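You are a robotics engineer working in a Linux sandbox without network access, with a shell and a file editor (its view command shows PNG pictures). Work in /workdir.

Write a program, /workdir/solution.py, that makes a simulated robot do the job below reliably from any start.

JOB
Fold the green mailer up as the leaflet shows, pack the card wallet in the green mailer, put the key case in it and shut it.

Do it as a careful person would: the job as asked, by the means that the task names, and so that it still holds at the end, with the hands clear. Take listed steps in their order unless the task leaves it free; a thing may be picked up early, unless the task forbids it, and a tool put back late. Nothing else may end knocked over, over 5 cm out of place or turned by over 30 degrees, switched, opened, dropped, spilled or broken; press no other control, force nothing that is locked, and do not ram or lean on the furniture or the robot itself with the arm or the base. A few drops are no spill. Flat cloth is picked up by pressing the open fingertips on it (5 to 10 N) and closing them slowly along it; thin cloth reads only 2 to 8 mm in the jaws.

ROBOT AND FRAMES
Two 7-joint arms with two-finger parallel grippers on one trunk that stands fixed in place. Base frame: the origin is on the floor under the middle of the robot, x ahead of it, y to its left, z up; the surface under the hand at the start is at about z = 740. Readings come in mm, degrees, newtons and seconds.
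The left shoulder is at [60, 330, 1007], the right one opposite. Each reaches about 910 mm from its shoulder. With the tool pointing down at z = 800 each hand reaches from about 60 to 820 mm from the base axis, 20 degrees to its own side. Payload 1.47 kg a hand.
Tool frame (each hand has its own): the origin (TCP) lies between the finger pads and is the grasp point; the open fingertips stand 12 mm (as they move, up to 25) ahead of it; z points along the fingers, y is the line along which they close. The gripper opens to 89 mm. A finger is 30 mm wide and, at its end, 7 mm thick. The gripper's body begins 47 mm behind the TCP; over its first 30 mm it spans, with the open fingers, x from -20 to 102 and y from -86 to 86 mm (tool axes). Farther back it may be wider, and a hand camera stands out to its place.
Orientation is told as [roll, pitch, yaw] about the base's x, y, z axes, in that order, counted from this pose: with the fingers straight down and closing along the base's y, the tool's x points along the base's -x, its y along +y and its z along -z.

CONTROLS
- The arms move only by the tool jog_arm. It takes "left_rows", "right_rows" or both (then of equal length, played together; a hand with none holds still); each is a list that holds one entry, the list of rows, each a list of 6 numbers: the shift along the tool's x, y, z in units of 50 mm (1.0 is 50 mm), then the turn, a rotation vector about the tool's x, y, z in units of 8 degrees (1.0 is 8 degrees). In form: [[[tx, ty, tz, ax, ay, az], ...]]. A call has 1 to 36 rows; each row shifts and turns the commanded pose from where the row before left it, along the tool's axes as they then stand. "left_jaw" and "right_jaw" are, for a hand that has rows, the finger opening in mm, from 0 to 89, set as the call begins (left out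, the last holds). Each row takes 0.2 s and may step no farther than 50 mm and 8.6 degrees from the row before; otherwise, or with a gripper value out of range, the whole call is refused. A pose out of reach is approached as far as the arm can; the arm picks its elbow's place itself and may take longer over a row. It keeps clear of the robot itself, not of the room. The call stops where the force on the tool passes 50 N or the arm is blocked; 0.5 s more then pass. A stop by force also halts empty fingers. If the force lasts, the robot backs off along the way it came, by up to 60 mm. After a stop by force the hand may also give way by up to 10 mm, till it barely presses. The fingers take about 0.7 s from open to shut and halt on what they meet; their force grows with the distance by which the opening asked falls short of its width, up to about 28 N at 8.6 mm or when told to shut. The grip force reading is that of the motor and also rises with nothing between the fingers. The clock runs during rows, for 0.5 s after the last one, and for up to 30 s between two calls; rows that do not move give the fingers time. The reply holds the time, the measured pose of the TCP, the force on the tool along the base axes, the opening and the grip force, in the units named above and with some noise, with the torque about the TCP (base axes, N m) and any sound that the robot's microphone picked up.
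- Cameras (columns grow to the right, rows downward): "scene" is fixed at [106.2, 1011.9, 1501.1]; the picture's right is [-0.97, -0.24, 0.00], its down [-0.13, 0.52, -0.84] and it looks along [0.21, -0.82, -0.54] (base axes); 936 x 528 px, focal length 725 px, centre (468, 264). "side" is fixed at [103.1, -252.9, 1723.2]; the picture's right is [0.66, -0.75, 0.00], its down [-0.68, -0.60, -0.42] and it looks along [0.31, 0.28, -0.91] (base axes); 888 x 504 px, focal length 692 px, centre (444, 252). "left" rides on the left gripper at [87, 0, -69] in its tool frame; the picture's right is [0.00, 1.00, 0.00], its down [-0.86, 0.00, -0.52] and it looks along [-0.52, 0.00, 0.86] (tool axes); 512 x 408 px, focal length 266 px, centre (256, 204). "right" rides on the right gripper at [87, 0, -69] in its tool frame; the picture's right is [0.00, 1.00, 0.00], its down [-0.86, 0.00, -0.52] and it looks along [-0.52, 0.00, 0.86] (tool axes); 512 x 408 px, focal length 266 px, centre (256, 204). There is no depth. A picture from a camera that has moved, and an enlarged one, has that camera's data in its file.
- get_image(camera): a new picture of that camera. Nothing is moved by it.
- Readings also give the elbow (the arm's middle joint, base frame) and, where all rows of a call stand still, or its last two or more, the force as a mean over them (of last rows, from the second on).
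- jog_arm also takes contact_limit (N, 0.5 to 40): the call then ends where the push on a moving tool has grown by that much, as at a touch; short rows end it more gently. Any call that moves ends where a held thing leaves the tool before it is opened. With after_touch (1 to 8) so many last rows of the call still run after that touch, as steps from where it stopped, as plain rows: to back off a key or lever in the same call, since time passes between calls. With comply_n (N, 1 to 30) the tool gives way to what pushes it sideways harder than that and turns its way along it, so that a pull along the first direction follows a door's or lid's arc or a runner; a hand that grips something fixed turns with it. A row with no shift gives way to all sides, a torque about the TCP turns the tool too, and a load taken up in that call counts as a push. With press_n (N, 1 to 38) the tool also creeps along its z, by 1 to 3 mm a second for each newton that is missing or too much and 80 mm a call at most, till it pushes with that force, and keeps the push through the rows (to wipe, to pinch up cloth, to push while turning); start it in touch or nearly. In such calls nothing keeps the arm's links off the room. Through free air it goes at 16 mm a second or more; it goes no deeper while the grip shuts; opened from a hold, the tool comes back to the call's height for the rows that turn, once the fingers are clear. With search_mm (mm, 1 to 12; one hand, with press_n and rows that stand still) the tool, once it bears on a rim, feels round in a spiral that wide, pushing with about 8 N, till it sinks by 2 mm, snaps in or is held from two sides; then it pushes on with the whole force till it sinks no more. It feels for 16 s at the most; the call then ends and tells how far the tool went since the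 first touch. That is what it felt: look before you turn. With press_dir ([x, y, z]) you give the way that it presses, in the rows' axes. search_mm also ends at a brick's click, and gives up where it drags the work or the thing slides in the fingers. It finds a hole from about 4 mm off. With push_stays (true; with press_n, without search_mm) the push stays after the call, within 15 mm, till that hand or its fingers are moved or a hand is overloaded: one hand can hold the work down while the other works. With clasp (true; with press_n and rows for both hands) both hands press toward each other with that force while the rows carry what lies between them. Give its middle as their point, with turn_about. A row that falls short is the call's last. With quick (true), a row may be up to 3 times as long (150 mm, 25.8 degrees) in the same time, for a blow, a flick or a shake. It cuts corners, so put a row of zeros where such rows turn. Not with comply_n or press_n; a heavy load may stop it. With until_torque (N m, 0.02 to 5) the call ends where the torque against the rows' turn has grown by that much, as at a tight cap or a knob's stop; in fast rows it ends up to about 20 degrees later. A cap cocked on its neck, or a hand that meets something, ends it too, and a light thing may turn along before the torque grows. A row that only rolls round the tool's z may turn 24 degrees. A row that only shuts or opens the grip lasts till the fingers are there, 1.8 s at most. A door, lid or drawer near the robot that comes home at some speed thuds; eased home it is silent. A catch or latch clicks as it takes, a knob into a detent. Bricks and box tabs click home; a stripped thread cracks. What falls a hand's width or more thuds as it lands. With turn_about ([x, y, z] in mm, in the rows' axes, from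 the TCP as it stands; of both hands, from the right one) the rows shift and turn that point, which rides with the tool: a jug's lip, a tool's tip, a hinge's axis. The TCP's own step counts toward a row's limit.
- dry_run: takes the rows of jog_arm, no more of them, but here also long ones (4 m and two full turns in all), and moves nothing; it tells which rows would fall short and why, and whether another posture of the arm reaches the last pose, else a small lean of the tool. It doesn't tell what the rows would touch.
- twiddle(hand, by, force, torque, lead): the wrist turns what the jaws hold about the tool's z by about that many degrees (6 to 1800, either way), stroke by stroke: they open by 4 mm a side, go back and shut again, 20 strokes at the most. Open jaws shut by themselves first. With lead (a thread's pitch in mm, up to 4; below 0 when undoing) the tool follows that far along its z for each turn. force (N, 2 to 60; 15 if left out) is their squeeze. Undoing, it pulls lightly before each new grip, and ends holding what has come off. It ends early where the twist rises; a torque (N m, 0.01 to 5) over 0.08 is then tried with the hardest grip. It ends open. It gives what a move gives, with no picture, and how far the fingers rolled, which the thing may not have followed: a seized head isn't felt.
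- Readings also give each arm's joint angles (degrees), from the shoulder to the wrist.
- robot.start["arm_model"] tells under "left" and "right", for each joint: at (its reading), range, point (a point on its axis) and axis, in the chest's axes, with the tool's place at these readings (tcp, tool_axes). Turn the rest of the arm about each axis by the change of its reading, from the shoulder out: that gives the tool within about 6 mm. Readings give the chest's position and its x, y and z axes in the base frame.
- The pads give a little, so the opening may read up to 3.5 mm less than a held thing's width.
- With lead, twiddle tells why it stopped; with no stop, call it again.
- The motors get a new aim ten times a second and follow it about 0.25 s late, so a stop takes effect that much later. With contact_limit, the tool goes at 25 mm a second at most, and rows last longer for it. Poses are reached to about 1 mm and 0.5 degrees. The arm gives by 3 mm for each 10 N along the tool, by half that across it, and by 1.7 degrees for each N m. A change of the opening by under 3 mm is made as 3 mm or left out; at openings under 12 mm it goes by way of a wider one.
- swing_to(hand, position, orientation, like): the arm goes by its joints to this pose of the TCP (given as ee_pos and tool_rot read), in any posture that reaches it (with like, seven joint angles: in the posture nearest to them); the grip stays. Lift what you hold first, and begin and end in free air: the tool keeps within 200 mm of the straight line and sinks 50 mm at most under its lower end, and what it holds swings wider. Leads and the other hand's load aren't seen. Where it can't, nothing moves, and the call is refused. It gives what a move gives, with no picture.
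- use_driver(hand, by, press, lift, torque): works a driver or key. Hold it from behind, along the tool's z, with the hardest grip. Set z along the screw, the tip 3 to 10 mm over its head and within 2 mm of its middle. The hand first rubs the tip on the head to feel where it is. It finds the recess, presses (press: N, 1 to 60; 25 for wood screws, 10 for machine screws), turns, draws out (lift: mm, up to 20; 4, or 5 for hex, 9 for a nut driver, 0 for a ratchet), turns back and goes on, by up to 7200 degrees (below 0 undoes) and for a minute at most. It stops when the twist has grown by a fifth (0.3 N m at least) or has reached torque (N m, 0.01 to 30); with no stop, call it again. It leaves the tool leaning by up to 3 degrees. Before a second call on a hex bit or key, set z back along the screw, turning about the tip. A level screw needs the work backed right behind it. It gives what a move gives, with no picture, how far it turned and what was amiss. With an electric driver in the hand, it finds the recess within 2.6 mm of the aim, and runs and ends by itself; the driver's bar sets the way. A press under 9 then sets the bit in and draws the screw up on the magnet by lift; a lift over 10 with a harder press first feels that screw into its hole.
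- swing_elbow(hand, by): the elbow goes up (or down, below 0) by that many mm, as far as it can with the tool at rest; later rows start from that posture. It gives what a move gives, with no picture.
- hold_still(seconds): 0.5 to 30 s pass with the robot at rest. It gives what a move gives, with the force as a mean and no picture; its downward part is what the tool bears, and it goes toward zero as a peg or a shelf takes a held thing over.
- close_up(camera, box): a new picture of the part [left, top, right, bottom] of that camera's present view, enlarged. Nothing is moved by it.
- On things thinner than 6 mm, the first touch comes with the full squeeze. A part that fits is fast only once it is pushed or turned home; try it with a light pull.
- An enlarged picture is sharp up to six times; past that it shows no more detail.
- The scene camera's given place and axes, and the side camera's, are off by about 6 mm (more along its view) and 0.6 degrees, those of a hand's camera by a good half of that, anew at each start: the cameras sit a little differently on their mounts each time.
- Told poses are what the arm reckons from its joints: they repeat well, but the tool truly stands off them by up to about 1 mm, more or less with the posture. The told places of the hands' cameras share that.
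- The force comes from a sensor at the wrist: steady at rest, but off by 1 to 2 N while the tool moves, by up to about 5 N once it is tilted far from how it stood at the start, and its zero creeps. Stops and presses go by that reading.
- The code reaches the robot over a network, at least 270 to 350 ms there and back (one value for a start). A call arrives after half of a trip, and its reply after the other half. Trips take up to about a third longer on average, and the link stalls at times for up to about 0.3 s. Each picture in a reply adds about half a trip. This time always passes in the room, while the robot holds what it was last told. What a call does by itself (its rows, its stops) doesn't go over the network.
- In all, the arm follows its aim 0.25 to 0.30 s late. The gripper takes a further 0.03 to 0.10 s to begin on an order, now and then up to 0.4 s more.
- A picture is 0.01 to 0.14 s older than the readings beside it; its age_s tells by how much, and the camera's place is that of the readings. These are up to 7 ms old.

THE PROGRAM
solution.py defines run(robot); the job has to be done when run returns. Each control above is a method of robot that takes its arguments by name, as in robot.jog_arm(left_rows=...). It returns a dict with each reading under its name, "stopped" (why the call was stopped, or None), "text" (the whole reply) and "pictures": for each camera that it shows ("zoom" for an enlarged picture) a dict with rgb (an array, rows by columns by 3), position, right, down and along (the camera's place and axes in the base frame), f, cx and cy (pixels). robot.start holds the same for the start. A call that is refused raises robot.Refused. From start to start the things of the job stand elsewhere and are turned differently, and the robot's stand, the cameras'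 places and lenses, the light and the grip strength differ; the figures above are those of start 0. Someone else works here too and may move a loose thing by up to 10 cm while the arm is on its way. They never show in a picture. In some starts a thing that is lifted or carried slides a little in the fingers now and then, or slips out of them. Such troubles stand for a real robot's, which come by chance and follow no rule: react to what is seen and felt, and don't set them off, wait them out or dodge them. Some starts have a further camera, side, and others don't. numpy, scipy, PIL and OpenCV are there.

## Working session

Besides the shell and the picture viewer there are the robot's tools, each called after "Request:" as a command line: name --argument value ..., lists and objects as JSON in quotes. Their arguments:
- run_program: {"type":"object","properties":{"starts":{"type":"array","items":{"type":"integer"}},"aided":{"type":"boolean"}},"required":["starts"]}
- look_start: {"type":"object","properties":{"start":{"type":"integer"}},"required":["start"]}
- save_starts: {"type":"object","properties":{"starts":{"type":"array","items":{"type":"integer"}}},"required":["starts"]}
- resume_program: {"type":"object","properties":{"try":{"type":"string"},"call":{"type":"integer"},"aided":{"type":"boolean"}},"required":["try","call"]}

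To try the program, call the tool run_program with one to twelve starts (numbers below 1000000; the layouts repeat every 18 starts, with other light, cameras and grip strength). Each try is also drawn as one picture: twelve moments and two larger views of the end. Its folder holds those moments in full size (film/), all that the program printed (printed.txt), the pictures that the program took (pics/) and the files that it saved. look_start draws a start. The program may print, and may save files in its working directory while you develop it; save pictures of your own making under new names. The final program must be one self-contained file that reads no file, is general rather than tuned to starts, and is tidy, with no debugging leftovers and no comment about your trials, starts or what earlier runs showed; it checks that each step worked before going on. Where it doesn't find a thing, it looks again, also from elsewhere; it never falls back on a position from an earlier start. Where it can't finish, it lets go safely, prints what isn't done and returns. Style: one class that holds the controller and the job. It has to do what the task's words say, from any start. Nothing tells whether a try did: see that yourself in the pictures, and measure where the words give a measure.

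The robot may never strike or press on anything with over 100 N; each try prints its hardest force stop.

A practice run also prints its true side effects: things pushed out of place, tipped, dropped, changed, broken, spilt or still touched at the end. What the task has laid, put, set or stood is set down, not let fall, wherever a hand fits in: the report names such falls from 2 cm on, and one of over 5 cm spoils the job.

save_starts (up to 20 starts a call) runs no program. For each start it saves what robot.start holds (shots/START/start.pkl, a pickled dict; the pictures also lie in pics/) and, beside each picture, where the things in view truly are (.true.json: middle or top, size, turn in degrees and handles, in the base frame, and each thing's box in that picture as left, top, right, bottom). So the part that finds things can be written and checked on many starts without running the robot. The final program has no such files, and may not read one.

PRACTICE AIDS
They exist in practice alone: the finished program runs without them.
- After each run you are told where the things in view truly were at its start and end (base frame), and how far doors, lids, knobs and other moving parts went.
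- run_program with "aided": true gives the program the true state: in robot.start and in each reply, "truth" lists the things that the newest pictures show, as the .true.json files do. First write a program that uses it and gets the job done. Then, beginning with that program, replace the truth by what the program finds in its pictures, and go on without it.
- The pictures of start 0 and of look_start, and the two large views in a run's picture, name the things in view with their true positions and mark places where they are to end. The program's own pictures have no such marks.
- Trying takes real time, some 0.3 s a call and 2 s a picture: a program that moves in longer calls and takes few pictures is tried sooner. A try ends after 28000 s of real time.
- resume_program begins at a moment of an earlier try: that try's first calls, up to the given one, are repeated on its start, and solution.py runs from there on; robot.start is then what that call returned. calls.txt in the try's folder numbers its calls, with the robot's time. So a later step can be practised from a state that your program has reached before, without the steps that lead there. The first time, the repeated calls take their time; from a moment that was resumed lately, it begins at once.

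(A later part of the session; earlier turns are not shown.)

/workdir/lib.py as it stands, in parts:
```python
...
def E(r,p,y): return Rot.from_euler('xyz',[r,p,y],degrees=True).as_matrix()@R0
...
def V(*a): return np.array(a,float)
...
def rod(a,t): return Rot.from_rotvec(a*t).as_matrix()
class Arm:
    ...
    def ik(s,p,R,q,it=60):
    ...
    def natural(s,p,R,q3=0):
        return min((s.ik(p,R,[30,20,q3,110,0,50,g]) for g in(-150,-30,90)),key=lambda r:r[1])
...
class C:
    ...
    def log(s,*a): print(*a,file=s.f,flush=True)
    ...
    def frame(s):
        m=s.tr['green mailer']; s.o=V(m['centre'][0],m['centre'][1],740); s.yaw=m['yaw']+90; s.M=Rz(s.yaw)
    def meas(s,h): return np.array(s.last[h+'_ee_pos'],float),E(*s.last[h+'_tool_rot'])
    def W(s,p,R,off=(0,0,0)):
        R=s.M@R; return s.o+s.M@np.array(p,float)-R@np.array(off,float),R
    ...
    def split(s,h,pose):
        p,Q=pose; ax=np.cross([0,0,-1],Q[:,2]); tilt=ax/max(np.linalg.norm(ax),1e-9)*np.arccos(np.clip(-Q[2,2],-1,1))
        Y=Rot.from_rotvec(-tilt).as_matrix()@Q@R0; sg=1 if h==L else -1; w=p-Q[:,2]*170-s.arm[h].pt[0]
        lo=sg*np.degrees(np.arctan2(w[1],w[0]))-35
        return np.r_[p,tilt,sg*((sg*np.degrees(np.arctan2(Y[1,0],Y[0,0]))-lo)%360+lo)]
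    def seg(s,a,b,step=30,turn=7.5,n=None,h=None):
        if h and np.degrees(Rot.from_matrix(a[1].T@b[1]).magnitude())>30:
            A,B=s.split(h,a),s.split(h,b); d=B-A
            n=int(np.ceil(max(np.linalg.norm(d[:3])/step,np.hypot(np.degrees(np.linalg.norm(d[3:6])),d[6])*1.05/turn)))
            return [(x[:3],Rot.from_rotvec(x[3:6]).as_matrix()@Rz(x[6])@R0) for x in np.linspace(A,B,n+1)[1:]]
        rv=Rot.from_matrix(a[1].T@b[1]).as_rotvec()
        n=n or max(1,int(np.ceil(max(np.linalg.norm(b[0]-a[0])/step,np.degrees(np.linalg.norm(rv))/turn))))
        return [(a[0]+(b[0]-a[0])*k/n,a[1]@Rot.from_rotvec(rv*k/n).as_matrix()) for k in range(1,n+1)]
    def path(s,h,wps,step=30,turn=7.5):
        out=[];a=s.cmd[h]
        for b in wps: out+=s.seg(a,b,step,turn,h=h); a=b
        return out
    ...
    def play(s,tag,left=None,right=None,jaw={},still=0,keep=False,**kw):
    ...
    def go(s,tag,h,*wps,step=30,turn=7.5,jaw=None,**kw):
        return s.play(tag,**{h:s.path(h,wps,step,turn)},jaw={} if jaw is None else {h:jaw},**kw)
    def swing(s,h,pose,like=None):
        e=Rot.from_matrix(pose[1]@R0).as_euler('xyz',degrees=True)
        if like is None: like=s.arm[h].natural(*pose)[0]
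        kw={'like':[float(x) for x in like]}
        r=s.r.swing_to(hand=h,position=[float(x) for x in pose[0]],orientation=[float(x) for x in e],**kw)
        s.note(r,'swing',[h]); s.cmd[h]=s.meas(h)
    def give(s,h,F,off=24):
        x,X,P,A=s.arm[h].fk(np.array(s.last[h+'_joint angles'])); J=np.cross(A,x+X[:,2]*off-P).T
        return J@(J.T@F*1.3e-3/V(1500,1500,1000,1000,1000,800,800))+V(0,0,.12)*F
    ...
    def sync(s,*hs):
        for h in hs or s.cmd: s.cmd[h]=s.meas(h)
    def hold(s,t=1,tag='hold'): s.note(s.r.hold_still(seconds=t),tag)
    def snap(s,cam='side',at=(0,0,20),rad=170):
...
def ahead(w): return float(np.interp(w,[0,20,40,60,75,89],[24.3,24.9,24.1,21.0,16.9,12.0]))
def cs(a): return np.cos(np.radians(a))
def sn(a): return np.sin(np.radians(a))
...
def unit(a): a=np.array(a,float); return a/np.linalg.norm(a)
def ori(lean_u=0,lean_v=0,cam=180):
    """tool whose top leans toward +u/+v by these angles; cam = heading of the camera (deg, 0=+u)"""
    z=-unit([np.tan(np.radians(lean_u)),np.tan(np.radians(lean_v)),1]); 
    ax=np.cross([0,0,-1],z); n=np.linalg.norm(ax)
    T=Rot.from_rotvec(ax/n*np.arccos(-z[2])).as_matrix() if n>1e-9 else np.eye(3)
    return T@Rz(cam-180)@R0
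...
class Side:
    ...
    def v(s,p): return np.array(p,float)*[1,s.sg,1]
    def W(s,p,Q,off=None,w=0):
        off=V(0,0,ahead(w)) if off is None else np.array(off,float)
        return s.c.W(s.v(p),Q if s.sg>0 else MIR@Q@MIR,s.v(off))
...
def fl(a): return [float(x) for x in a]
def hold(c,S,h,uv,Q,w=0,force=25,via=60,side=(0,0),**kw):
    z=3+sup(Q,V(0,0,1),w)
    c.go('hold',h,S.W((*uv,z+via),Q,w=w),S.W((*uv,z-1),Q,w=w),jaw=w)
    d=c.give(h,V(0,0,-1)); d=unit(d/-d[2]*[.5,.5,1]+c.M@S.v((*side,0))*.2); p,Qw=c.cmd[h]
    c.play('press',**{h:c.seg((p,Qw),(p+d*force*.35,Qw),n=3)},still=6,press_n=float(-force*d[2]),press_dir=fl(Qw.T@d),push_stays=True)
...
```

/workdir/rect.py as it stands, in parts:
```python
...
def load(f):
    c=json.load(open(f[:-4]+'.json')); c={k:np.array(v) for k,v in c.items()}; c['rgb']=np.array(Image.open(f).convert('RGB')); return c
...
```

View /tmp/a.png

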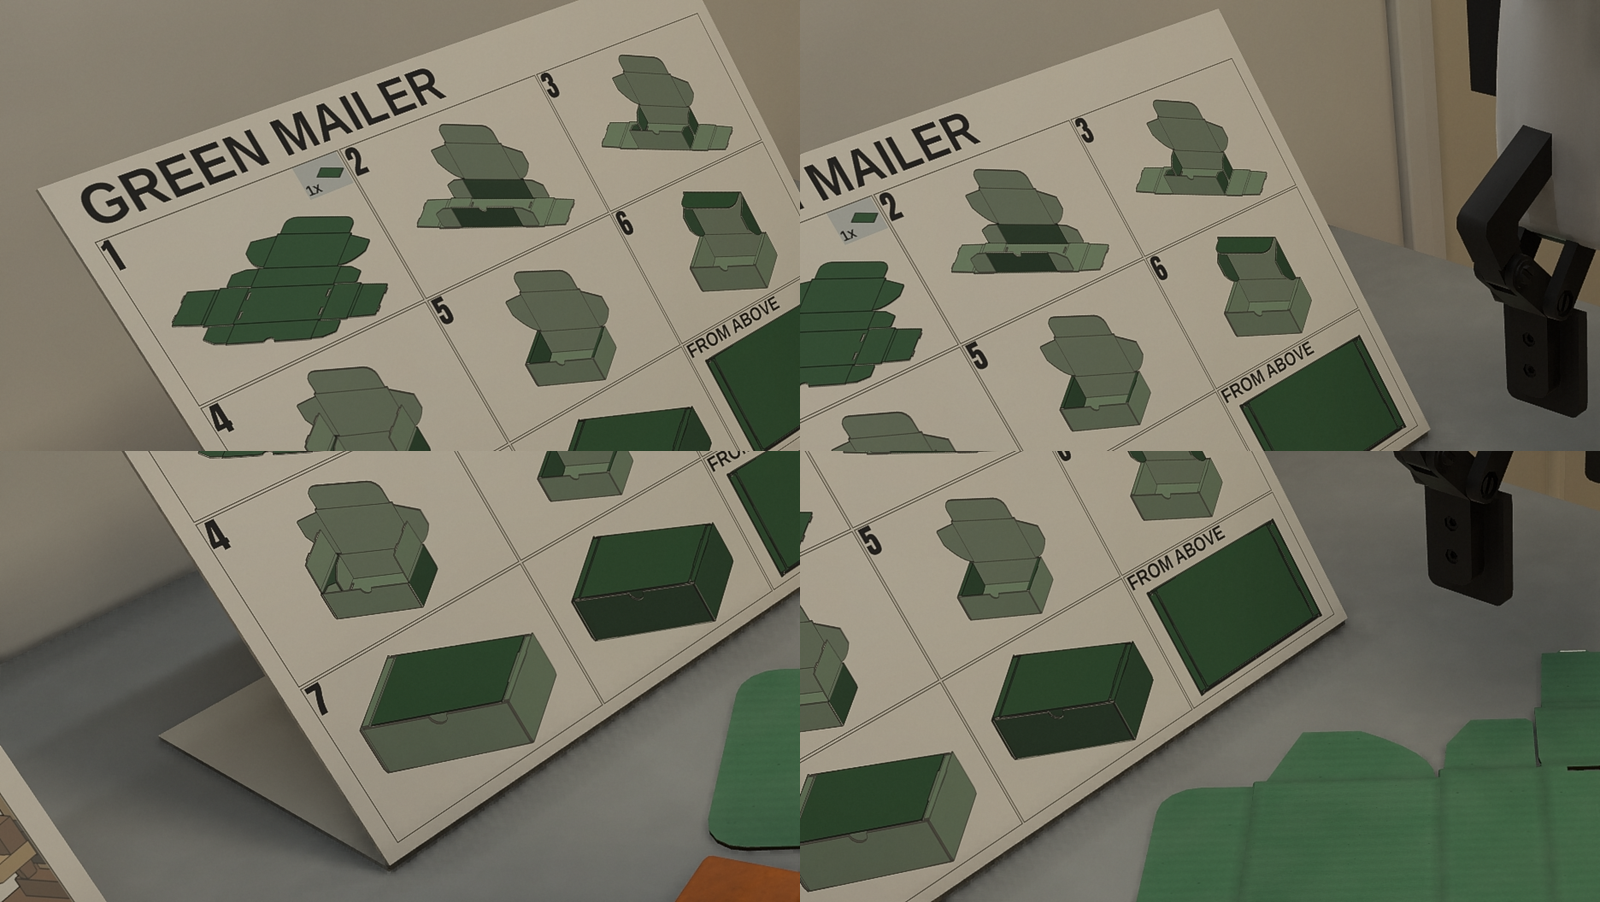

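```bash
cd /workdir
cat rect.py; cat runs/024_start13/pics/000_left.json | head -40; python3 - <<'EOF'
import json
d=json.load(open('/workdir/shots/13/pics/000_scene.true.json'))
for t in d['things']: print({k:v for k,v in t.items() if k not in('box',)})
EOF
```

```text
import json,cv2,numpy as np
from PIL import Image
def load(f):
    c=json.load(open(f[:-4]+'.json')); c={k:np.array(v) for k,v in c.items()}; c['rgb']=np.array(Image.open(f).convert('RGB')); return c
def proj(c,P):
    d=P-c['position']; z=d@c['along']
    return np.stack([c['cx']+c['f']*(d@c['right'])/z, c['cy']+c['f']*(d@c['down'])/z],-1)
def rect(c,cen,yaw,ur,vr,s,z=743):
    a=np.radians(yaw); U=np.array([np.cos(a),np.sin(a),0]);V=np.array([-np.sin(a),np.cos(a),0])
    u=np.arange(ur[1],ur[0],-1/s); v=np.arange(vr[1],vr[0],-1/s)
    P=np.array([cen[0],cen[1],z])+u[:,None,None]*U+v[None,:,None]*V
    q=proj(c,P).astype(np.float32)-0.5
    return cv2.remap(c['rgb'],q[...,0],q[...,1],cv2.INTER_CUBIC)
if __name__=='__main__':
    c=load('runs/003_start13/pics/004_left.png'); c2=load('runs/003_start13/pics/006_left.png')
    s=3
    a=rect(c,(447,29),0.4,(-130,290),(-230,230),s); b=rect(c2,(447,29),0.4,(-130,290),(-230,230),s)
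    a[:int(250*s)]=b[:int(250*s)]
    for u in range(-120,290,20):
        cv2.line(a,(0,int((290-u)*s)),(a.shape[1],int((290-u)*s)),(255,255,0) if u%100==0 else (200,200,200),1); cv2.putText(a,str(u),(2,int((290-u)*s)),0,0.5,(0,0,0))
    for v in range(-220,230,20):
        cv2.line(a,(int((230-v)*s),0),(int((230-v)*s),a.shape[0]),(255,255,0) if v%100==0 else (200,200,200),1); cv2.putText(a,str(v),(int((230-v)*s),12),0,0.5,(0,0,0))
    Image.fromarray(a).save('/tmp/a.png')
{"position": [465.5, 344.2, 1085.5], "right": [-0.0017, 1.0, 0.0011], "down": [0.8562, 0.0009, 0.5168], "along": [0.5168, 0.0019, -0.8562], "f": 266.1, "cx": 256.0, "cy": 204.0, "age_s": 0.04}{'name': 'green mailer', 'centre': [447.0, 29.0, 741.0], 'size': [181.0, 108.0, 3.0], 'yaw': -90.0, 'tilt': 0, 'foot_top_z': [740.0, 743.0]}
{'name': 'card wallet', 'centre': [654.0, 285.0, 748.0], 'size': [58.0, 96.0, 16.0], 'yaw': 105.0, 'tilt': 0, 'foot_top_z': [740.0, 756.0]}
{'name': 'green mailer inside', 'top': [451.0, 29.0, 743.0], 'size': [137.0, 81.0], 'yaw': -90.0}
{'name': 'key case', 'centre': [582.0, -198.0, 748.0], 'size': [42.0, 88.0, 16.0], 'yaw': -7.0, 'tilt': 0, 'foot_top_z': [740.0, 756.0]}
{'name': 'thread reel', 'centre': [610.0, 415.0, 764.0], 'size': [38.0, 38.0, 49.0], 'yaw': -90.0, 'tilt': 0, 'foot_top_z': [740.0, 789.0]}
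{'name': 'green mailer right inner wall', 'centre': [449.0, -155.0, 741.0], 'handles': [[449.0, -176.0, 741.0]], 'moves': 'turns', 'axis': [-1.0, -0.01, 0.0], 'pivot': [449.0, -126.0, 741.0], 'now': 0.0, 'shut_open': [90.0, 0.0]}
{'name': 'leather jaw cover', 'centre': [515.0, 425.0, 751.0], 'size': [18.0, 51.0, 23.0], 'yaw': -102.0, 'tilt': 0, 'foot_top_z': [740.0, 763.0]}
{'name': 'green mailer right back ear', 'centre': [530.0, -81.0, 741.0], 'handles': [[526.0, -100.0, 741.0]], 'moves': 'turns', 'axis': [-1.0, -0.01, 0.0], 'pivot': [532.0, -58.0, 741.0], 'now': 0.0, 'shut_open': [90.0, 0.0]}
{'name': 'green mailer right wall top', 'centre': [449.0, -123.0, 741.0], 'moves': 'turns', 'axis': [-1.0, -0.01, 0.0], 'pivot': [449.0, -120.0, 741.0], 'now': 0.0, 'shut_open': [90.0, 0.0]}
{'name': 'green mailer right lid wing', 'centre': [613.0, -70.0, 741.0], 'handles': [[624.0, -90.0, 741.0]], 'moves': 'turns', 'axis': [-1.0, -0.01, 0.0], 'pivot': [611.0, -49.0, 741.0], 'now': 0.0, 'shut_open': [90.0, 0.0]}
{'name': 'thread reel', 'centre': [610.0, 490.0, 764.0], 'size': [38.0, 38.0, 49.0], 'yaw': -90.0, 'tilt': 0, 'foot_top_z': [740.0, 789.0]}
{'name': 'green mailer right outer wall', 'centre': [448.0, -91.0, 741.0], 'moves': 'turns', 'axis': [-1.0, -0.01, 0.0], 'pivot': [448.0, -62.0, 741.0], 'now': -0.0, 'shut_open': [90.0, 0.0]}
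{'name': 'leather jaw cover', 'centre': [515.0, 490.0, 751.0], 'size': [18.0, 51.0, 23.0], 'yaw': -82.0, 'tilt': 0, 'foot_top_z': [740.0, 763.0]}
{'name': 'pin knob', 'centre': [430.0, 428.0, 749.0], 'size': [21.0, 21.0, 18.0], 'yaw': 90.0, 'tilt': 0, 'foot_top_z': [740.0, 758.0]}
{'name': 'green mailer left inner wall', 'centre': [446.0, 213.0, 741.0], 'handles': [[446.0, 234.0, 741.0]], 'moves': 'turns', 'axis': [1.0, 0.01, 0.0], 'pivot': [446.0, 185.0, 741.0], 'now': 0.0, 'shut_open': [90.0, 0.0]}
{'name': 'pin knob', 'centre': [430.0, 490.0, 749.0], 'size': [21.0, 21.0, 18.0], 'yaw': 90.0, 'tilt': 0, 'foot_top_z': [740.0, 758.0]}
```

```bash
cd /workdir && python3 rect.py
```

```text
(no output)
```

View /tmp/a.png

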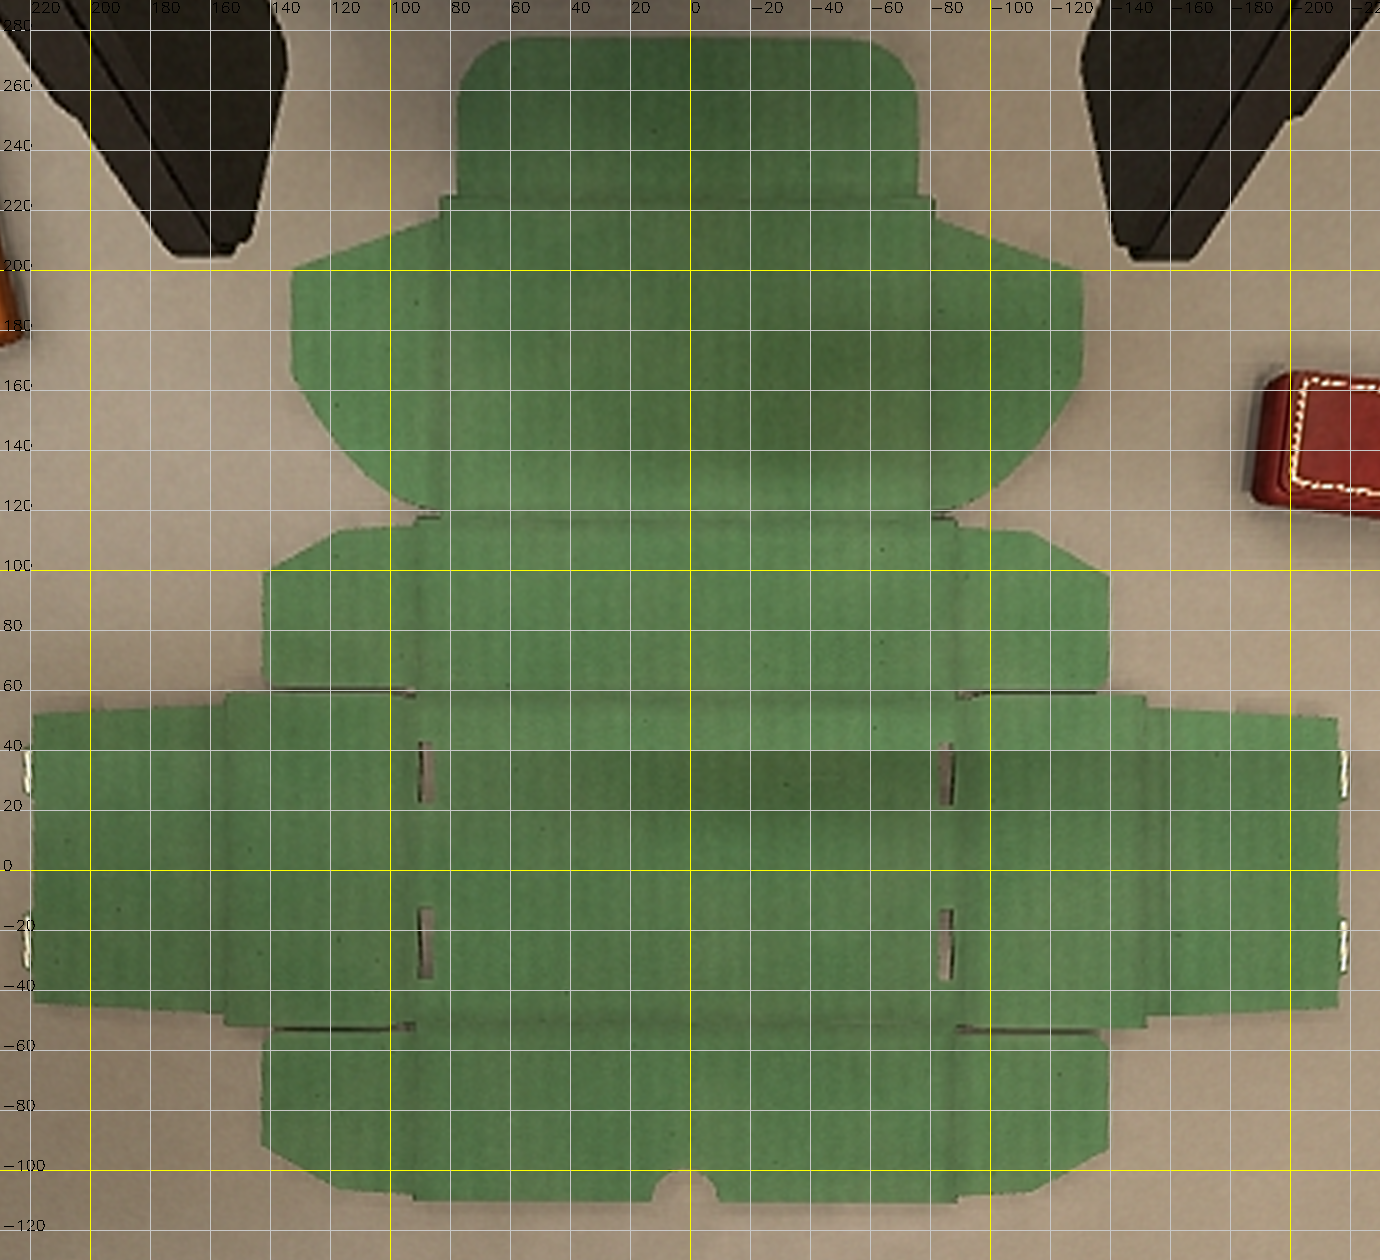

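```bash
cd /workdir && cat > model.py <<'EOF'
def mirror(p): return [(u,-v) for u,v in p][::-1]
def both(p): return p+mirror(p)
# name: parent, point on the crease, crease direction (a positive turn folds the panel up), outline on the flat blank
PANELS={'base':(None,None,None,both([(54,90.7),(-54,90.7)])),
 'F':('base',(-54,0),(0,1),both([(-111,89),(-111,11.5),(-106,10.3),(-101.5,6),(-100,0.01)])[:5]+mirror([(-111,89),(-111,11.5),(-106,10.3),(-101.5,6)])+[(-54,-89),(-54,89)]),
 'B':('base',(54,0),(0,-1),both([(112.1,89),(54,89)])),
 'L':('B',(112.1,0),(0,-1),both([(217.8,81),(112.1,81)])),
 'T':('L',(216.8,0),(0,-1),both([(270,55),(268.5,63),(264,70),(257,74.5),(249,76),(216.8,76)]))}
for sg,k in((1,'l'),(-1,'r')):
    for n,par,v,pts in(('fe','F',87.2,[(-57,87.2),(-57,135),(-60,139),(-94,139),(-108,113),(-109.5,87.2)]),
                       ('be','B',87.2,[(57,87.2),(57,135),(60,139),(94,139),(108,113),(109.5,87.2)]),
                       ('w','L',79.2,[(115,79.2),(116.5,88),(122,99),(131,109),(145,120),(163,130),(194,129.5),(211,80)]),
                       ('o','base',90.7,[(-55.5,90.7),(-55.5,150.3),(55.5,150.3),(55.5,90.7)]),
                       ('t',k+'o',148.8,[(-50.5,148.8),(-50.5,155.5),(50.5,155.5),(50.5,148.8)]),
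                       ('i',k+'t',155.5,[(-50.5,155.5),(-47.5,213),(47.5,213),(50.5,155.5)])):
        PANELS[k+n]=(par,(0,sg*v),(sg,0),[(a,sg*b) for a,b in pts])
def frames(ang):
    out={}
    for n,(par,pt,d,_) in PANELS.items():
        if par is None: out[n]=(np.eye(3),V(0,0,1.5)); continue
        A,t=out[par]; Q=rod(V(*d,0),np.radians(ang.get(n,0))); p=V(*pt,0)
        out[n]=(A@Q,t+A@(p-Q@p))
    return out
EOF
cat > chk.py <<'EOF'
exec(open('/workdir/lib.py').read()); exec(open('/workdir/model.py').read())
import cv2
from scipy.spatial import cKDTree
def boxpts(lo,hi,st=4):
    g=np.stack(np.meshgrid(*[np.linspace(a,b,max(2,int((b-a)/st)+1)) for a,b in zip(lo,hi)]),-1).reshape(-1,3)
    return g[((g==np.array(lo))|(g==np.array(hi))).any(1)]
def link(a,b,r,x):
    return np.array([(xx,a[0]+(b[0]-a[0])*t+r*cs(k),a[1]+(b[1]-a[1])*t+r*sn(k)) for t in np.linspace(0,1,8) for k in range(0,360,45) for xx in np.linspace(-x,x,5)])
_G={}
def gripper(w):
    w=round(w)
    if w in _G: return _G[w]
    a=ahead(w); h=w/2; P={}; t=5.3 if w<3 else 7; bul=np.interp(w,[0,45,89],[60,77,86])
    m=lambda p:np.vstack([p,p*[1,-1,1]])
    P['tip']=m(boxpts((-15,h,a-17),(15,h+t,a),2.5)); P['fing']=m(boxpts((-15,h,a-38),(15,h+13,a-17),3))
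    P['link']=m(np.vstack([link((h+9,a-38),(h+27,a-61),7,12),link((h+27,a-61),(bul-8,a-80),8,12),link((bul-8,a-80),(35,-88),8,12)]))
    P['body']=np.vstack([boxpts((-20,-38,-77),(37,38,-47),6),[(44*cs(k),44*sn(k),z) for k in range(0,360,12) for z in range(-260,-80,8)]])
    P['cam']=np.vstack([boxpts((66,-21,-90),(108,21,-48),7),[(x,0,-120+(x-40)*.8) for x in range(40,80,4)]])
    _G[w]=P; return P
def clear(pose,w,ang,skip=()):
    p,Q=pose; out=[]; Fr=frames(ang)
    for part,G in gripper(w).items():
        X=G@Q.T+p; out.append((X[:,2].min(),part,'table'))
        for n,(A,t) in Fr.items():
            Y=(X-t)@A; poly=np.array(PANELS[n][3]); b=np.roll(poly,-1,0); e=b-poly
            k=np.abs(Y[:,2])<40
            if not k.any(): continue
            Y=Y[k]; d=Y[:,None,:2]-poly; s=np.clip((d*e).sum(-1)/np.maximum((e*e).sum(-1),1e-9),0,1); de=np.linalg.norm(d-s[...,None]*e,axis=-1).min(1)
            ins=(((poly[:,1]>Y[:,None,1])!=(b[:,1]>Y[:,None,1]))&(Y[:,None,0]<poly[:,0]+e[:,0]*(Y[:,None,1]-poly[:,1])/np.where(e[:,1]==0,1e-9,e[:,1]))).sum(1)%2==1
            dist=np.hypot(np.where(ins,0,de),np.maximum(np.abs(Y[:,2])-1.5,0)).min()
            if dist<1 and ins.any(): z=Y[ins,2]; dist=-max(0,min(z.max(),-z.min())+1.5)
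            out.append((dist,part,n))
    return sorted(o for o in out if o[1:] not in skip and o[2] not in skip)
def show(pose,w,ang,skip=(),lim=8,other=None):
    t=' '.join(f'{a}-{b}:{d:.0f}' for d,a,b in clear(pose,w,ang,skip) if d<lim)
    if other:
        X=np.vstack(list(gripper(w).values()))@pose[1].T+pose[0]; Y=np.vstack(list(gripper(other[1]).values()))@other[0][1].T+other[0][0]
        t+=f' | hands {cKDTree(X).query(Y)[0].min():.0f}'
    return t
def tp(p,Q,w=0,off=None): return np.array(p,float)-Q@(V(0,0,ahead(w)) if off is None else np.array(off,float)),Q
EOF
cat > t1.py <<'EOF'
exec(open('chk.py').read())
def corner(Q,n,w=0,soft=.12):
    return V(15*np.tanh(Q[:,0]@n/soft),5.3*np.tanh(Q[:,1]@n/soft),24.3)
A0=dict(F=86,B=88,L=22)
H=(tp((-15,-35,6),ori(-10,-12,270)),0)
print('holder',show(*H,A0))
def ear(e,phi,r=40,z=17):
    d=V(-e*sn(phi),cs(phi),0); n=V(e*cs(phi),sn(phi),0)
    if e>0: Q=ori(np.interp(phi,[0,70],[0,-22]),np.interp(phi,[0,100,145],[28,25,15]),np.interp(phi,[0,80],[100,180]))
    else: Q=ori(np.interp(phi,[0,90],[-5,-8]),25,180)
    return tp(V(e*54,87.2,z)+d*r+n*1.5,Q,off=corner(Q,-n))
for e,k in((1,'lbe'),(-1,'lfe')):
    for phi in range(-30,151,15):
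        A=dict(A0,lbe=85); A[k]=phi
        print(k,phi,ear(e,phi)[0],show(ear(e,phi),0,A,other=H))
EOF
python3 t1.py
```

```text
holder link-F:-12 tip-base:-1 tip-table:2 body-F:3 body-rfe:5
lbe -30 [ 83.1 120.3  45. ] fing-lbe:-14 tip-lbe:-5 link-lw:0 link-lbe:4 body-lw:4 | hands 147
lbe -15 [ 73.6 124.7  44.9] fing-lbe:-12 body-lw:-3 tip-lbe:-3 link-lbe:4 link-lw:6 | hands 145
lbe 0 [ 63.1 127.7  44.2] fing-lbe:-9 tip-lbe:-1 body-lw:3 link-lbe:4 | hands 143
lbe 15 [ 53.7 128.6  44. ] fing-lbe:-8 tip-lbe:-1 body-lw:2 link-lbe:4 | hands 139
lbe 30 [ 44.3 127.5  43.6] fing-lbe:-7 tip-lbe:-1 body-lw:2 link-lbe:4 | hands 126
lbe 45 [ 35.5 124.6  43. ] body-lw:-11 fing-lbe:-6 tip-lbe:-1 link-lbe:3 | hands 115
lbe 60 [ 27.5 119.9  42.3] fing-lbe:-4 tip-lbe:-0 body-lw:1 link-lbe:4 | hands 106
lbe 75 [ 21.6 113.7  41. ] fing-lbe:-2 tip-lbe:-0 body-lw:2 link-lbe:6 | hands 98
lbe 90 [ 13.8 103.9  38.3] tip-lbe:-1 fing-lbe:-0 body-lw:5 cam-lfe:6 tip-lo:7 link-lbe:8 | hands 87
lbe 105 [-5.6 91.5 31.2] tip-lbe:-0 tip-base:0 body-lfe:1 fing-lbe:1 tip-table:3 tip-lo:4 body-F:7 | hands 74
lbe 120 [-3.6 80.5 31.2] tip-base:-0 tip-lbe:0 body-lfe:2 fing-lbe:2 tip-table:3 body-F:3 | hands 60
lbe 135 [ 2.2 71.  31.8] tip-base:0 tip-lbe:0 tip-table:3 fing-lbe:4 body-lfe:7 body-F:8 | hands 49
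lbe 150 [10.2 63.6 32.1] tip-base:0 tip-lbe:0 tip-table:4 fing-lbe:5 | hands 43
lfe -30 [-92.3 126.3  40. ] fing-lfe:-7 tip-lfe:-4 link-lfe:5 | hands 118
lfe -15 [-82.8 130.8  39.9] fing-lfe:-4 tip-lfe:-3 link-lfe:4 | hands 119
lfe 0 [-72.4 136.5  38.1] tip-lfe:-1 fing-lfe:-1 link-lfe:4 | hands 123
lfe 15 [-62.1 140.7  35.5] tip-lfe:-1 fing-lfe:-1 link-lfe:6 | hands 126
lfe 30 [-52.4 137.3  35.3] tip-lfe:-1 fing-lfe:-0 link-lfe:6 tip-lo:8 | hands 122
lfe 45 [-44.1 131.2  35.1] tip-lfe:-1 fing-lfe:-0 tip-lo:7 link-lfe:7 | hands 115
lfe 60 [-37.6 123.1  35. ] tip-lfe:-1 fing-lfe:0 tip-lo:6 link-lfe:7 | hands 107
lfe 75 [-32.8 113.6  34.9] tip-lfe:-0 fing-lfe:-0 tip-lo:6 link-lfe:6 | hands 97
lfe 90 [-13.5 103.8  37.1] tip-lbe:-4 tip-lfe:-0 fing-lfe:-0 fing-lbe:2 link-lfe:4 | hands 87
lfe 105 [-3.3 93.7 38.5] fing-lbe:-14 tip-lbe:-6 fing-lfe:0 tip-lfe:0 body-lw:1 link-lbe:4 link-lfe:6 | hands 77
lfe 120 [-6.7 83.9 38.5] fing-lbe:-9 fing-lfe:0 tip-lfe:0 link-lbe:2 body-lw:3 tip-lbe:4 link-lfe:6 | hands 67
lfe 135 [-12.7  75.4  38.5] fing-lfe:0 tip-lfe:0 fing-lbe:2 link-lbe:5 link-lfe:6 | hands 59
lfe 150 [-20.7  68.7  38.5] fing-lfe:0 tip-lfe:0 link-lfe:5 | hands 52
```

```bash
cd /workdir
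cat > t1.py <<'EOF'
exec(open('chk.py').read())
def corner(Q,n,w=0,soft=.12):
    return V(15*np.tanh(Q[:,0]@n/soft),5.3*np.tanh(Q[:,1]@n/soft),24.3)
A0=dict(F=86,B=88,L=-15)
H=(tp((-5,-35,7),ori(0,-12,270)),0)
print('holder',show(*H,A0),'/',show(*H,dict(A0,rfe=90,rbe=90,ro=90,rt=90,ri=90)))
print('anvil',show(tp((-20,0,7),ori(-14,0)),0,dict(F=90,B=148,L=-45)))
def ear(e,phi,r=40,z=24):
    d=V(-e*sn(phi),cs(phi),0); n=V(e*cs(phi),sn(phi),0)
    Q=ori(e*np.interp(phi,[0,90,145],[16,0,-10]),18,90)
    return tp(V(e*54,87.2,z)+d*r+n*1.5,Q,off=corner(Q,-n))
for e,k in((1,'lbe'),(-1,'lfe')):
    for phi in range(-30,151,30):
        A=dict(A0,lbe=85); A[k]=phi
        print(k,phi,ear(e,phi)[0],show(ear(e,phi),0,A,other=H))
def dr(a): return V(0,cs(a),sn(a))
def chain(a,t,r): return V(-10,90.7,1.5)+58.1*dr(a)+6.7*dr(a+t/2)+r*dr(a+t)+1.5*dr(a+t-90)
A1=dict(A0,lfe=88,lbe=88,rfe=88,rbe=88)
for a,t,r,lean,w in[(0,15,40,45,0),(20,22,34,45,0),(45,28,25,45,0),(70,30,25,45,0),(88,30,28,45,0),(88,30,30,45,48),(90,50,36,38,48),(90,75,38,30,48),(90,90,38,18,48),(90,110,41,6,48),(90,125,47,0,48)]:
    Q=ori(-3,lean); sy=1 if Q[1,1]>0 else -1
    P=tp(chain(a,t,r),Q,off=(0,-sy*(w/2+(5.3 if t<80 else 0)),ahead(w)))
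    print(a,t,P[0],'outer tip',P[0]+Q@V(0,sy*w/2,ahead(w)),show(P,w,dict(A1,lo=a,lt=t/2,li=t/2),other=H))
P=tp((-10,69.5,12),ori(-3,0),48); print(show(P,48,dict(A1,lo=90,lt=70,li=70),other=H))
EOF
python3 t1.py
```

```text
holder tip-base:0 tip-table:4 link-L:6 / tip-base:0 tip-table:4 link-L:6 body-rt:8
anvil body-L:-14 tip-base:0 body-T:1 tip-table:3 link-F:7
lbe -30 [ 87.4 113.8  49.4] link-lw:-30 body-lw:-12 fing-lbe:-6 tip-lbe:-1 | hands 135
lbe 0 [ 67.2 129.5  46.4] body-lw:-27 fing-lbe:-4 tip-lbe:-1 link-lbe:7 | hands 141
lbe 30 [ 44.4 144.1  41.3] fing-lbe:-2 tip-lbe:-1 body-lw:1 | hands 148
lbe 60 [ 27.3 130.2  41.9] tip-lbe:-0 fing-lbe:0 body-lw:1 | hands 131
lbe 90 [ 14.  110.5  42.5] link-lw:-8 tip-lbe:-0 fing-lbe:5 | hands 110
lbe 120 [11.4 90.2 41.9] link-lw:-0 tip-lbe:0 fing-lbe:2 | hands 90
lbe 150 [23.8 74.8 41.3] link-lw:-7 link-L:-5 fing-lbe:-0 tip-lbe:0 link-lbe:5 body-lw:8 | hands 74
lfe -30 [-87.4 113.8  49.4] fing-lfe:-8 tip-lfe:-1 | hands 130
lfe 0 [-67.2 129.5  46.4] fing-lfe:-6 tip-lfe:-2 link-lfe:7 | hands 138
lfe 30 [-44.4 144.1  41.3] fing-lfe:-4 tip-lfe:-1 | hands 146
lfe 60 [-27.3 130.2  41.9] tip-lfe:-1 fing-lfe:0 | hands 130
lfe 90 [-14.  110.5  42.5] tip-lfe:-0 fing-lbe:5 fing-lfe:5 | hands 110
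lfe 120 [-11.4  90.2  41.9] tip-lfe:0 fing-lbe:2 fing-lfe:3 link-lbe:5 | hands 90
lfe 150 [-23.8  74.8  41.3] fing-lfe:0 tip-lfe:1 link-lfe:7 | hands 74
0 15 [-10.8 215.4  24.7] outer tip [ -9.9 198.2   7.5] tip-li:-9 fing-li:0 tip-table:3 | hands 215
20 22 [-10.8 198.2  59.9] outer tip [ -9.9 181.1  42.7] fing-li:-9 tip-li:-1 link-li:7 | hands 201
45 28 [-10.8 164.9  85.2] outer tip [ -9.9 147.7  68. ] tip-li:-0 fing-li:1 link-li:8 | hands 166
70 30 [-10.8 129.2 101.1] outer tip [ -9.9 112.   83.9] tip-li:-0 | hands 128
88 30 [-10.8 100.3 104.9] outer tip [-9.9 83.1 87.8] tip-li:-0 | hands 99
88 30 [-10.4 115.3  88.7] outer tip [ -9.2 116.2  55.6] tip-li:-1 | hands 96
90 50 [-10.5  98.4  89.9] outer tip [ -9.2 103.3  57.2] tip-li:-1 | hands 81
90 75 [-10.7  87.1  81.3] outer tip [-9.4 96.5 49.6] tip-li:-2 tip-lo:4 tip-lfe:6 | hands 70
90 90 [-10.9  77.8  80.1] outer tip [-9.6 93.6 51. ] tip-li:-1 tip-lo:1 tip-lfe:3 tip-lt:5 tip-lbe:8 | hands 42
90 110 [-11.1  72.4  71. ] outer tip [-9.9 93.9 45.8] tip-li:-1 tip-lo:2 tip-lfe:3 fing-lo:4 tip-lt:4 fing-lt:4 tip-lbe:4 | hands 19
90 125 [-11.2  69.4  59.8] outer tip [-10.   93.4  37. ] tip-li:-22 fing-lo:1 tip-lo:1 fing-lt:2 tip-lfe:3 tip-lbe:3 fing-lfe:4 tip-lt:5 fing-li:8 | hands 8
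tip-li:-16 fing-lo:1 tip-lo:1 fing-lbe:3 tip-lbe:3 fing-lfe:3 tip-lfe:3 link-lo:3 link-lfe:5 fing-li:7 link-lt:8 | hands 24
```

```bash
cd /workdir && cat > t1.py <<'EOF'
exec(open('chk.py').read())
A0=dict(F=86,B=88,L=-12)
H=(tp((-5,-35,7),ori(0,-12,270)),0)
def ear(e,phi,r=42,z=26):
    d=V(-e*sn(phi),cs(phi),0); n=V(e*cs(phi),sn(phi),0)
    Q=ori(e*np.interp(phi,[0,30,90,145],[14,8,-12,-16] if e>0 else [14,8,0,0]),np.interp(phi,[40,110],[20,14]),90)
    return tp(V(e*54,87.2,z)+d*r+n*1.5,Q,off=V(-15,-5.3*np.tanh(Q[:,1]@n/.3),24.3))
for e,k in((1,'lbe'),(-1,'lfe')):
    for phi in (-35,-15,0,20,40,60,80,100,120,140,155):
        A=dict(A0,lbe=85); A[k]=phi
        print(k,phi,ear(e,phi)[0],show(ear(e,phi),0,A,other=H,lim=6))
EOF
python3 t1.py
```

```text
lbe -35 [ 89.4 142.8  42. ] tip-lbe:-8 fing-lbe:-6 | hands 161
lbe -15 [ 76.4 149.4  42. ] fing-lbe:-7 tip-lbe:-4 | hands 162
lbe 0 [ 65.6 151.2  42. ] fing-lbe:-5 tip-lbe:-1 | hands 160
lbe 20 [ 49.8 149.3  42.6] fing-lbe:-4 tip-lbe:-1 | hands 154
lbe 40 [ 35.  142.7  43.3] fing-lbe:-2 tip-lbe:-1 | hands 144
lbe 60 [ 22.6 131.4  44.5] tip-lbe:-1 fing-lbe:1 | hands 132
lbe 80 [ 12.7 117.3  45.2] tip-lbe:-1 link-lw:3 fing-lbe:3 | hands 114
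lbe 100 [  5.3 101.9  44.7] tip-lbe:-0 fing-lbe:4 | hands 96
lbe 120 [ 6.8 87.6 44.2] tip-lbe:0 fing-lbe:2 | hands 81
lbe 140 [14.9 76.1 43.9] tip-lbe:0 fing-lbe:1 | hands 68
lbe 155 [23.8 69.8 43.8] link-lw:-1 fing-lbe:0 link-L:0 tip-lbe:0 | hands 62
lfe -35 [-89.4 142.8  42. ] tip-lfe:-9 fing-lfe:-2 | hands 157
lfe -15 [-76.4 149.4  42. ] fing-lfe:-9 tip-lfe:-4 | hands 159
lfe 0 [-65.6 151.2  42. ] fing-lfe:-7 tip-lfe:-2 | hands 157
lfe 20 [-49.8 149.3  42.6] fing-lfe:-5 tip-lfe:-2 | hands 152
lfe 40 [-35.7 142.6  43. ] tip-lfe:-1 fing-lfe:-0 | hands 143
lfe 60 [-24.7 131.3  44. ] tip-lfe:-1 fing-lfe:1 | hands 131
lfe 80 [-16.1 117.3  44.9] tip-lfe:-1 fing-lfe:3 | hands 115
lfe 100 [ -9.6 102.1  45.6] tip-lfe:-0 fing-lbe:0 fing-lfe:3 | hands 97
lfe 120 [-11.9  87.9  45.9] fing-lfe:0 tip-lfe:0 fing-lbe:3 | hands 82
lfe 140 [-20.6  76.4  45.9] fing-lfe:-1 tip-lfe:1 link-lfe:4 | hands 72
lfe 155 [-29.6  70.2  45.9] fing-lfe:-3 tip-lfe:1 link-lfe:3 link-F:6 | hands 66
```

```bash
cd /workdir && python3 - <<'EOF'
import pickle
s=pickle.load(open('shots/13/start.pkl','rb')); print(s['arm_model']['left']['range'], s['arm_model']['right']['range'])
EOF
cat >> lib.py <<'EOF'
def track(arm,poses,q3):
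    q,e=arm.natural(*poses[0],q3); Q=[q]; bad=e>2e-3
    for p in poses[1:]:
        q,e=arm.ik(*p,q); q=q.copy(); q[6]=Q[-1][6]+(q[6]-Q[-1][6]+180)%360-180; Q.append(q); bad+=e>2e-3
    return np.array(Q),bad
def posture(arm,poses):
    best=None
    for q3 in(0,20,-20,40,-40,60,-60):
        Q,bad=track(arm,poses,q3)
        Q[:,6]-=360*np.round((Q[:,6].max()+Q[:,6].min())/720)
        over=np.maximum(np.abs(Q[:,6])-168,0); m=np.minimum(Q[:,:6]-arm.rng[:6,0],arm.rng[:6,1]-Q[:,:6]).min()
        cost=bad*100+over.max()+over[0]*3+max(0,8-m)*2+abs(q3)*.05
        if best is None or cost<best[0]: best=cost,Q[0]
        if cost<abs(q3)*.05+1: break
    return best
def hover(c,h,pose,z=260):
    p=pose[0].copy(); sh=c.arm[h].pt[0]; sg=1 if h==L else -1
    p[2]=740+z; p[1]=sg*max(sg*p[1],130); w=p-pose[1][:,2]*200-sh; d=np.linalg.norm(w[:2])
    p[:2]-=w[:2]/d*max(0,d-600)
    return p,pose[1]
def ready(c,h,poses,z=260):
    top=hover(c,h,poses[0],z); ps=[top]
    for b in poses: ps+=c.seg(ps[-1],b,200,30)
    cost,q=posture(c.arm[h],ps); c.log('   posture',h,round(cost,1),q)
    c.swing(h,top,q)
def park(c,*hs,z=260):
    P={}
    for h in hs or (L,R):
        p,Q=c.meas(h); c.cmd[h]=(p,Q); P[h]=c.path(h,[(V(p[0],p[1],max(p[2],740+z-30)),Q),hover(c,h,(p,Q),z)],step=40)
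    if c.play('park',**P,keep=True)['stopped']: park(c,*hs,z=z)
    c.sync(*P)
def above(pose,dz): return pose[0]+V(0,0,dz),pose[1]
def over(c,h,pose,z=200,jaw=None):
    p,Q=pose; c.go('over',h,(V(p[0],p[1],740+z),Q),step=40,jaw=jaw)
def push_edge(c,S,h,e,n,Q,path,A=15,dip=15,dwell=8):
    """friction lift: finger stands on the table outside edge point e (outward normal n), pushes, and follows path (offsets, mailer axes)"""
    c.go('low',h,S.W(e+n*25+V(0,0,12),Q),S.W(e+n*23+V(0,0,-1),Q),S.W(e+n*17+V(0,0,-1),Q),step=25)
    F=c.M@S.v(-n); d=unit(c.give(h,F)); dz=min(np.degrees(np.arcsin(d[2])),0)
    d=F*cs(dip)-V(0,0,sn(dip)); p,Qw=c.cmd[h]; ps=[(p+c.M@S.v(x),Qw) for x in path]
    return c.play('lift',**{h:[(p,Qw)]*(36-len(ps)-dwell)+ps},still=dwell,press_n=A,press_dir=fl(Qw.T@d),push_stays=True)
EOF
cat > steps.py <<'EOF'
def front_wall(c,S):
    P,H=S.o,S.h; v=-30
    QH=ori(28,15,0); Q=ori()
    ready(c,P,[S.W((-135,v,0),Q),S.W((-10,v,40),Q)]); ready(c,H,[S.W((28,v,10),QH)])
    over(c,P,S.W((-136,v,0),Q),80,jaw=0); over(c,H,S.W((28,v,10),QH),jaw=0)
    hold(c,S,H,(28,v),QH,via=20,force=30,side=(-1,0))
    push_edge(c,S,P,V(-111,v,0),V(-1,0,0),Q,[V(57*(1-cs(a)),0,57*sn(a)) for a in np.linspace(2,52,20)],dwell=8)
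    c.go('off',P,S.W((-125,v,62),Q),S.W((-145,v,40),Q),S.W((-142,v,2),Q),still=2,keep=True); c.sync(P)
    def at(a):
        if a<=90: p=V(-54-57*cs(a)-1.5*sn(a),v,max(2,57*sn(a)-14))
        else: p=V(-54-45*cs(a)-1.5*sn(a),v,1.5+45*sn(a)-1.5*cs(a))
        return S.W(p+V(np.interp(a,[15,60,100],[5,3,1])-15,0,0),Q)
    c.go('in',P,at(15),still=2,step=8,keep=True)
    for aa in np.split(np.linspace(18,130,30),2): c.play('arc',**{P:[at(a) for a in aa]},still=2,keep=True)
    top=lambda a:S.W((-54-57*cs(a)-5,v,1.5+57*sn(a)-1.5*cs(a)),Q)
    c.go('over',P,top(132),top(140),top(150),step=3,still=2); c.hold(15)
    c.go('rel',P,top(140),top(125),S.W((-45,v,70),Q),S.W((-75,v,90),Q),step=8,still=2)
    park(c); c.frame()
def back_wall(c,S):
    P,H=S.h,S.o
    n=unit([0.945,0.327,0]); e=V(202,106,0)
    Q=ori(0,0,180+19)
    QH=ori(-20,-25); uv=(10,40)
    ready(c,P,[S.W(e+n*20,Q),S.W((232,83,5),ori(0,40)),S.W((30,83,130),ori(0,40))]); ready(c,H,[S.W((*uv,10),QH)])
    over(c,P,S.W(e+n*25,Q),80,jaw=0); over(c,H,S.W((*uv,10),QH),jaw=0)
    hold(c,S,H,uv,QH,via=20,force=27,side=n[:2])
    c.go('low',P,S.W(e+n*22+V(0,0,10),Q),S.W(e+n*20+V(0,0,-1.5),Q),S.W(e+n*12+V(0,0,-2),Q),step=20,still=3)
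    c.load(P,S.v(-n*10-V(0,0,2)),n=2,tol=2)
    p,Qw=c.cmd[P]
    c.play('lift',**{P:[(p+c.M@V(90*cs(a)-90,0,97*sn(a)),Qw) for a in np.linspace(2,44,20)]},still=2,keep=True)
    Q=ori(0,40,200-20)
    c.go('off',P,S.W(e+n*25+V(0,0,70),ori(0,0,199)),S.W((240,110,50),ori(0,20,190)),S.W((236,100,5),Q),still=1,keep=True); c.sync(P)
    def at(b):
        l=b+np.interp(b,[0,10,25,45,85],[15,27,33,35,31])
        return S.W((54+58*cs(b)+96*cs(l)+15,83,58*sn(b)+96*sn(l)-20),Q)
    c.go('in',P,S.W((232,83,5),Q),at(0),still=3,step=8)
    pts=[at(b) for b in np.r_[np.linspace(1.5,15,10),np.linspace(18.5,76,20)]]
    for k in range(0,30,15): c.play('lift',**{P:pts[k:k+15]},still=2,keep=True)
    c.go('rel',P,at(65),at(55),S.W((190,130,130),Q),step=20,still=2); c.sync(P)
    park(c); c.frame()
def back_wall2(c,S):
    P,H=S.h,S.o
    Q=ori(0,-20,-90)
    def at(a):
        if a<=90: p=V(54+214*cs(a)+16.5,-20,1.5+214*sn(a)-20)
        else: p=V(54+194*cs(a)+16.5,-20,1.5+194*sn(a))
        return S.W(p,ori(0,15,0))
    ready(c,P,[at(40),at(90),at(150)]); ready(c,H,[S.W((0,-165,10),Q)])
    over(c,H,S.W((0,-165,10),Q),jaw=70)
    hold(c,S,H,(0,-165),Q,w=70,via=20,force=30)
    over(c,P,at(40),230)
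    c.go('arc',P,*[at(a) for a in range(40,151,5)],step=20,still=2); c.hold(5)
    c.go('rel',P,*[at(a) for a in range(150,69,-10)],step=35,still=2)
    park(c); c.frame()
def back_wall3(c,S):
    P,H=S.h,S.o; v=10
    QH=ori(-14,-10)
    def at2(b,r=48):
        lam=np.interp(b,[80,130],[18,14]); Q=ori(lam,15,0)
        return S.W(V(54+r*cs(b)+1.5*sn(b),v,1.5+r*sn(b)-1.5*cs(b)),Q,off=(-15,0,24.3))
    ready(c,P,[at2(60),at2(150)]); ready(c,H,[S.W((-20,v,10),QH)])
    over(c,H,S.W((-20,v,10),QH),jaw=0)
    hold(c,S,H,(-20,v),QH,via=20,force=30)
    over(c,P,S.W((150,v,42),ori(12,15,0)),250)
    c.go('down',P,S.W((145,v,42),ori(12,15,0)),step=25,still=2)
    c.go('arc',P,*[at2(b) for b in range(65,111,5)],step=8,still=2)
    c.go('arc',P,*[at2(b) for b in range(115,141,5)],step=8,still=2); c.snap('side',(0,0,80))
    c.go('over',P,at2(150),at2(157),step=4,still=2); c.hold(15); c.snap('side',(0,0,80))
    c.go('rel',P,*[at2(a) for a in range(140,69,-10)],step=20,still=2)
    c.go('rel',P,S.W((170,v,50),ori(15,15,0)),S.W((175,v,240),ori(0,0,0)))
    park(c); c.frame()
def holder(c,S):
    QH=ori(0,-12,270); H=S.o
    ready(c,H,[S.W((-5,-35,10),QH)]); over(c,H,S.W((-5,-35,10),QH),jaw=0)
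    hold(c,S,H,(-5,-35),QH,via=20,force=30)
def ears(c,S):
    P=S.h
    def ear(e,phi,r=42,z=24):
        d=V(-e*sn(phi),cs(phi),0); n=V(e*cs(phi),sn(phi),0)
        Q=ori(e*np.interp(phi,[0,30,90,145],[14,8,-12,-16] if e>0 else [14,8,0,0]),np.interp(phi,[40,110],[20,14]),90)
        return S.W(V(e*54,87.2,z)+d*r+n*1.5,Q,off=V(-15,-5.3*np.tanh(Q[:,1]@n/.3),24.3))
    ready(c,P,[ear(1,-40),ear(1,150),ear(-1,-40),ear(-1,150)]); holder(c,S)
    for e in(1,-1):
        p,Q=ear(e,-45,r=50); out=c.M@S.v((0,1,0))
        over(c,P,(p+out*35,Q),jaw=0); c.go('down',P,(p+out*35+V(0,0,25),Q),(p,Q))
        for a in(range(-35,61,5),range(65,121,5),range(125,156,5)): c.play('ear',**{P:[ear(e,x) for x in a]},still=2)
        c.snap('side',(0,40,40),120); c.hold(10)
        c.play('back',**{P:[ear(e,x) for x in range(150,94,-8)]})
        p,Q=c.cmd[P]; c.go('up',P,(p-Q[:,2]*45,Q),(p-Q[:,2]*60+out*60,Q),still=2)
    park(c); c.frame()
EOF
cat > e1.py <<'EOF'
def run(robot):
    c=C(robot); S=Side(c,1)
    c.swing(L,(V(480,200,1000),E(0,0,0))); c.swing(R,(V(480,-200,1000),E(0,0,0)))
    front_wall(c,S); back_wall(c,S); back_wall2(c,S); back_wall3(c,S); ears(c,S); ears(c,Side(c,-1))
EOF
cat lib.py steps.py e1.py > solution.py; python3 -c "import solution"
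```

```text
[[-175.0, 175.0], [-116.0, 118.0], [-175.0, 175.0], [-3.0, 181.0], [-175.0, 175.0], [-95.0, 178.0], [-175.0, 175.0]] [[-175.0, 175.0], [-116.0, 118.0], [-175.0, 175.0], [-3.0, 181.0], [-175.0, 175.0], [-95.0, 178.0], [-175.0, 175.0]]
```

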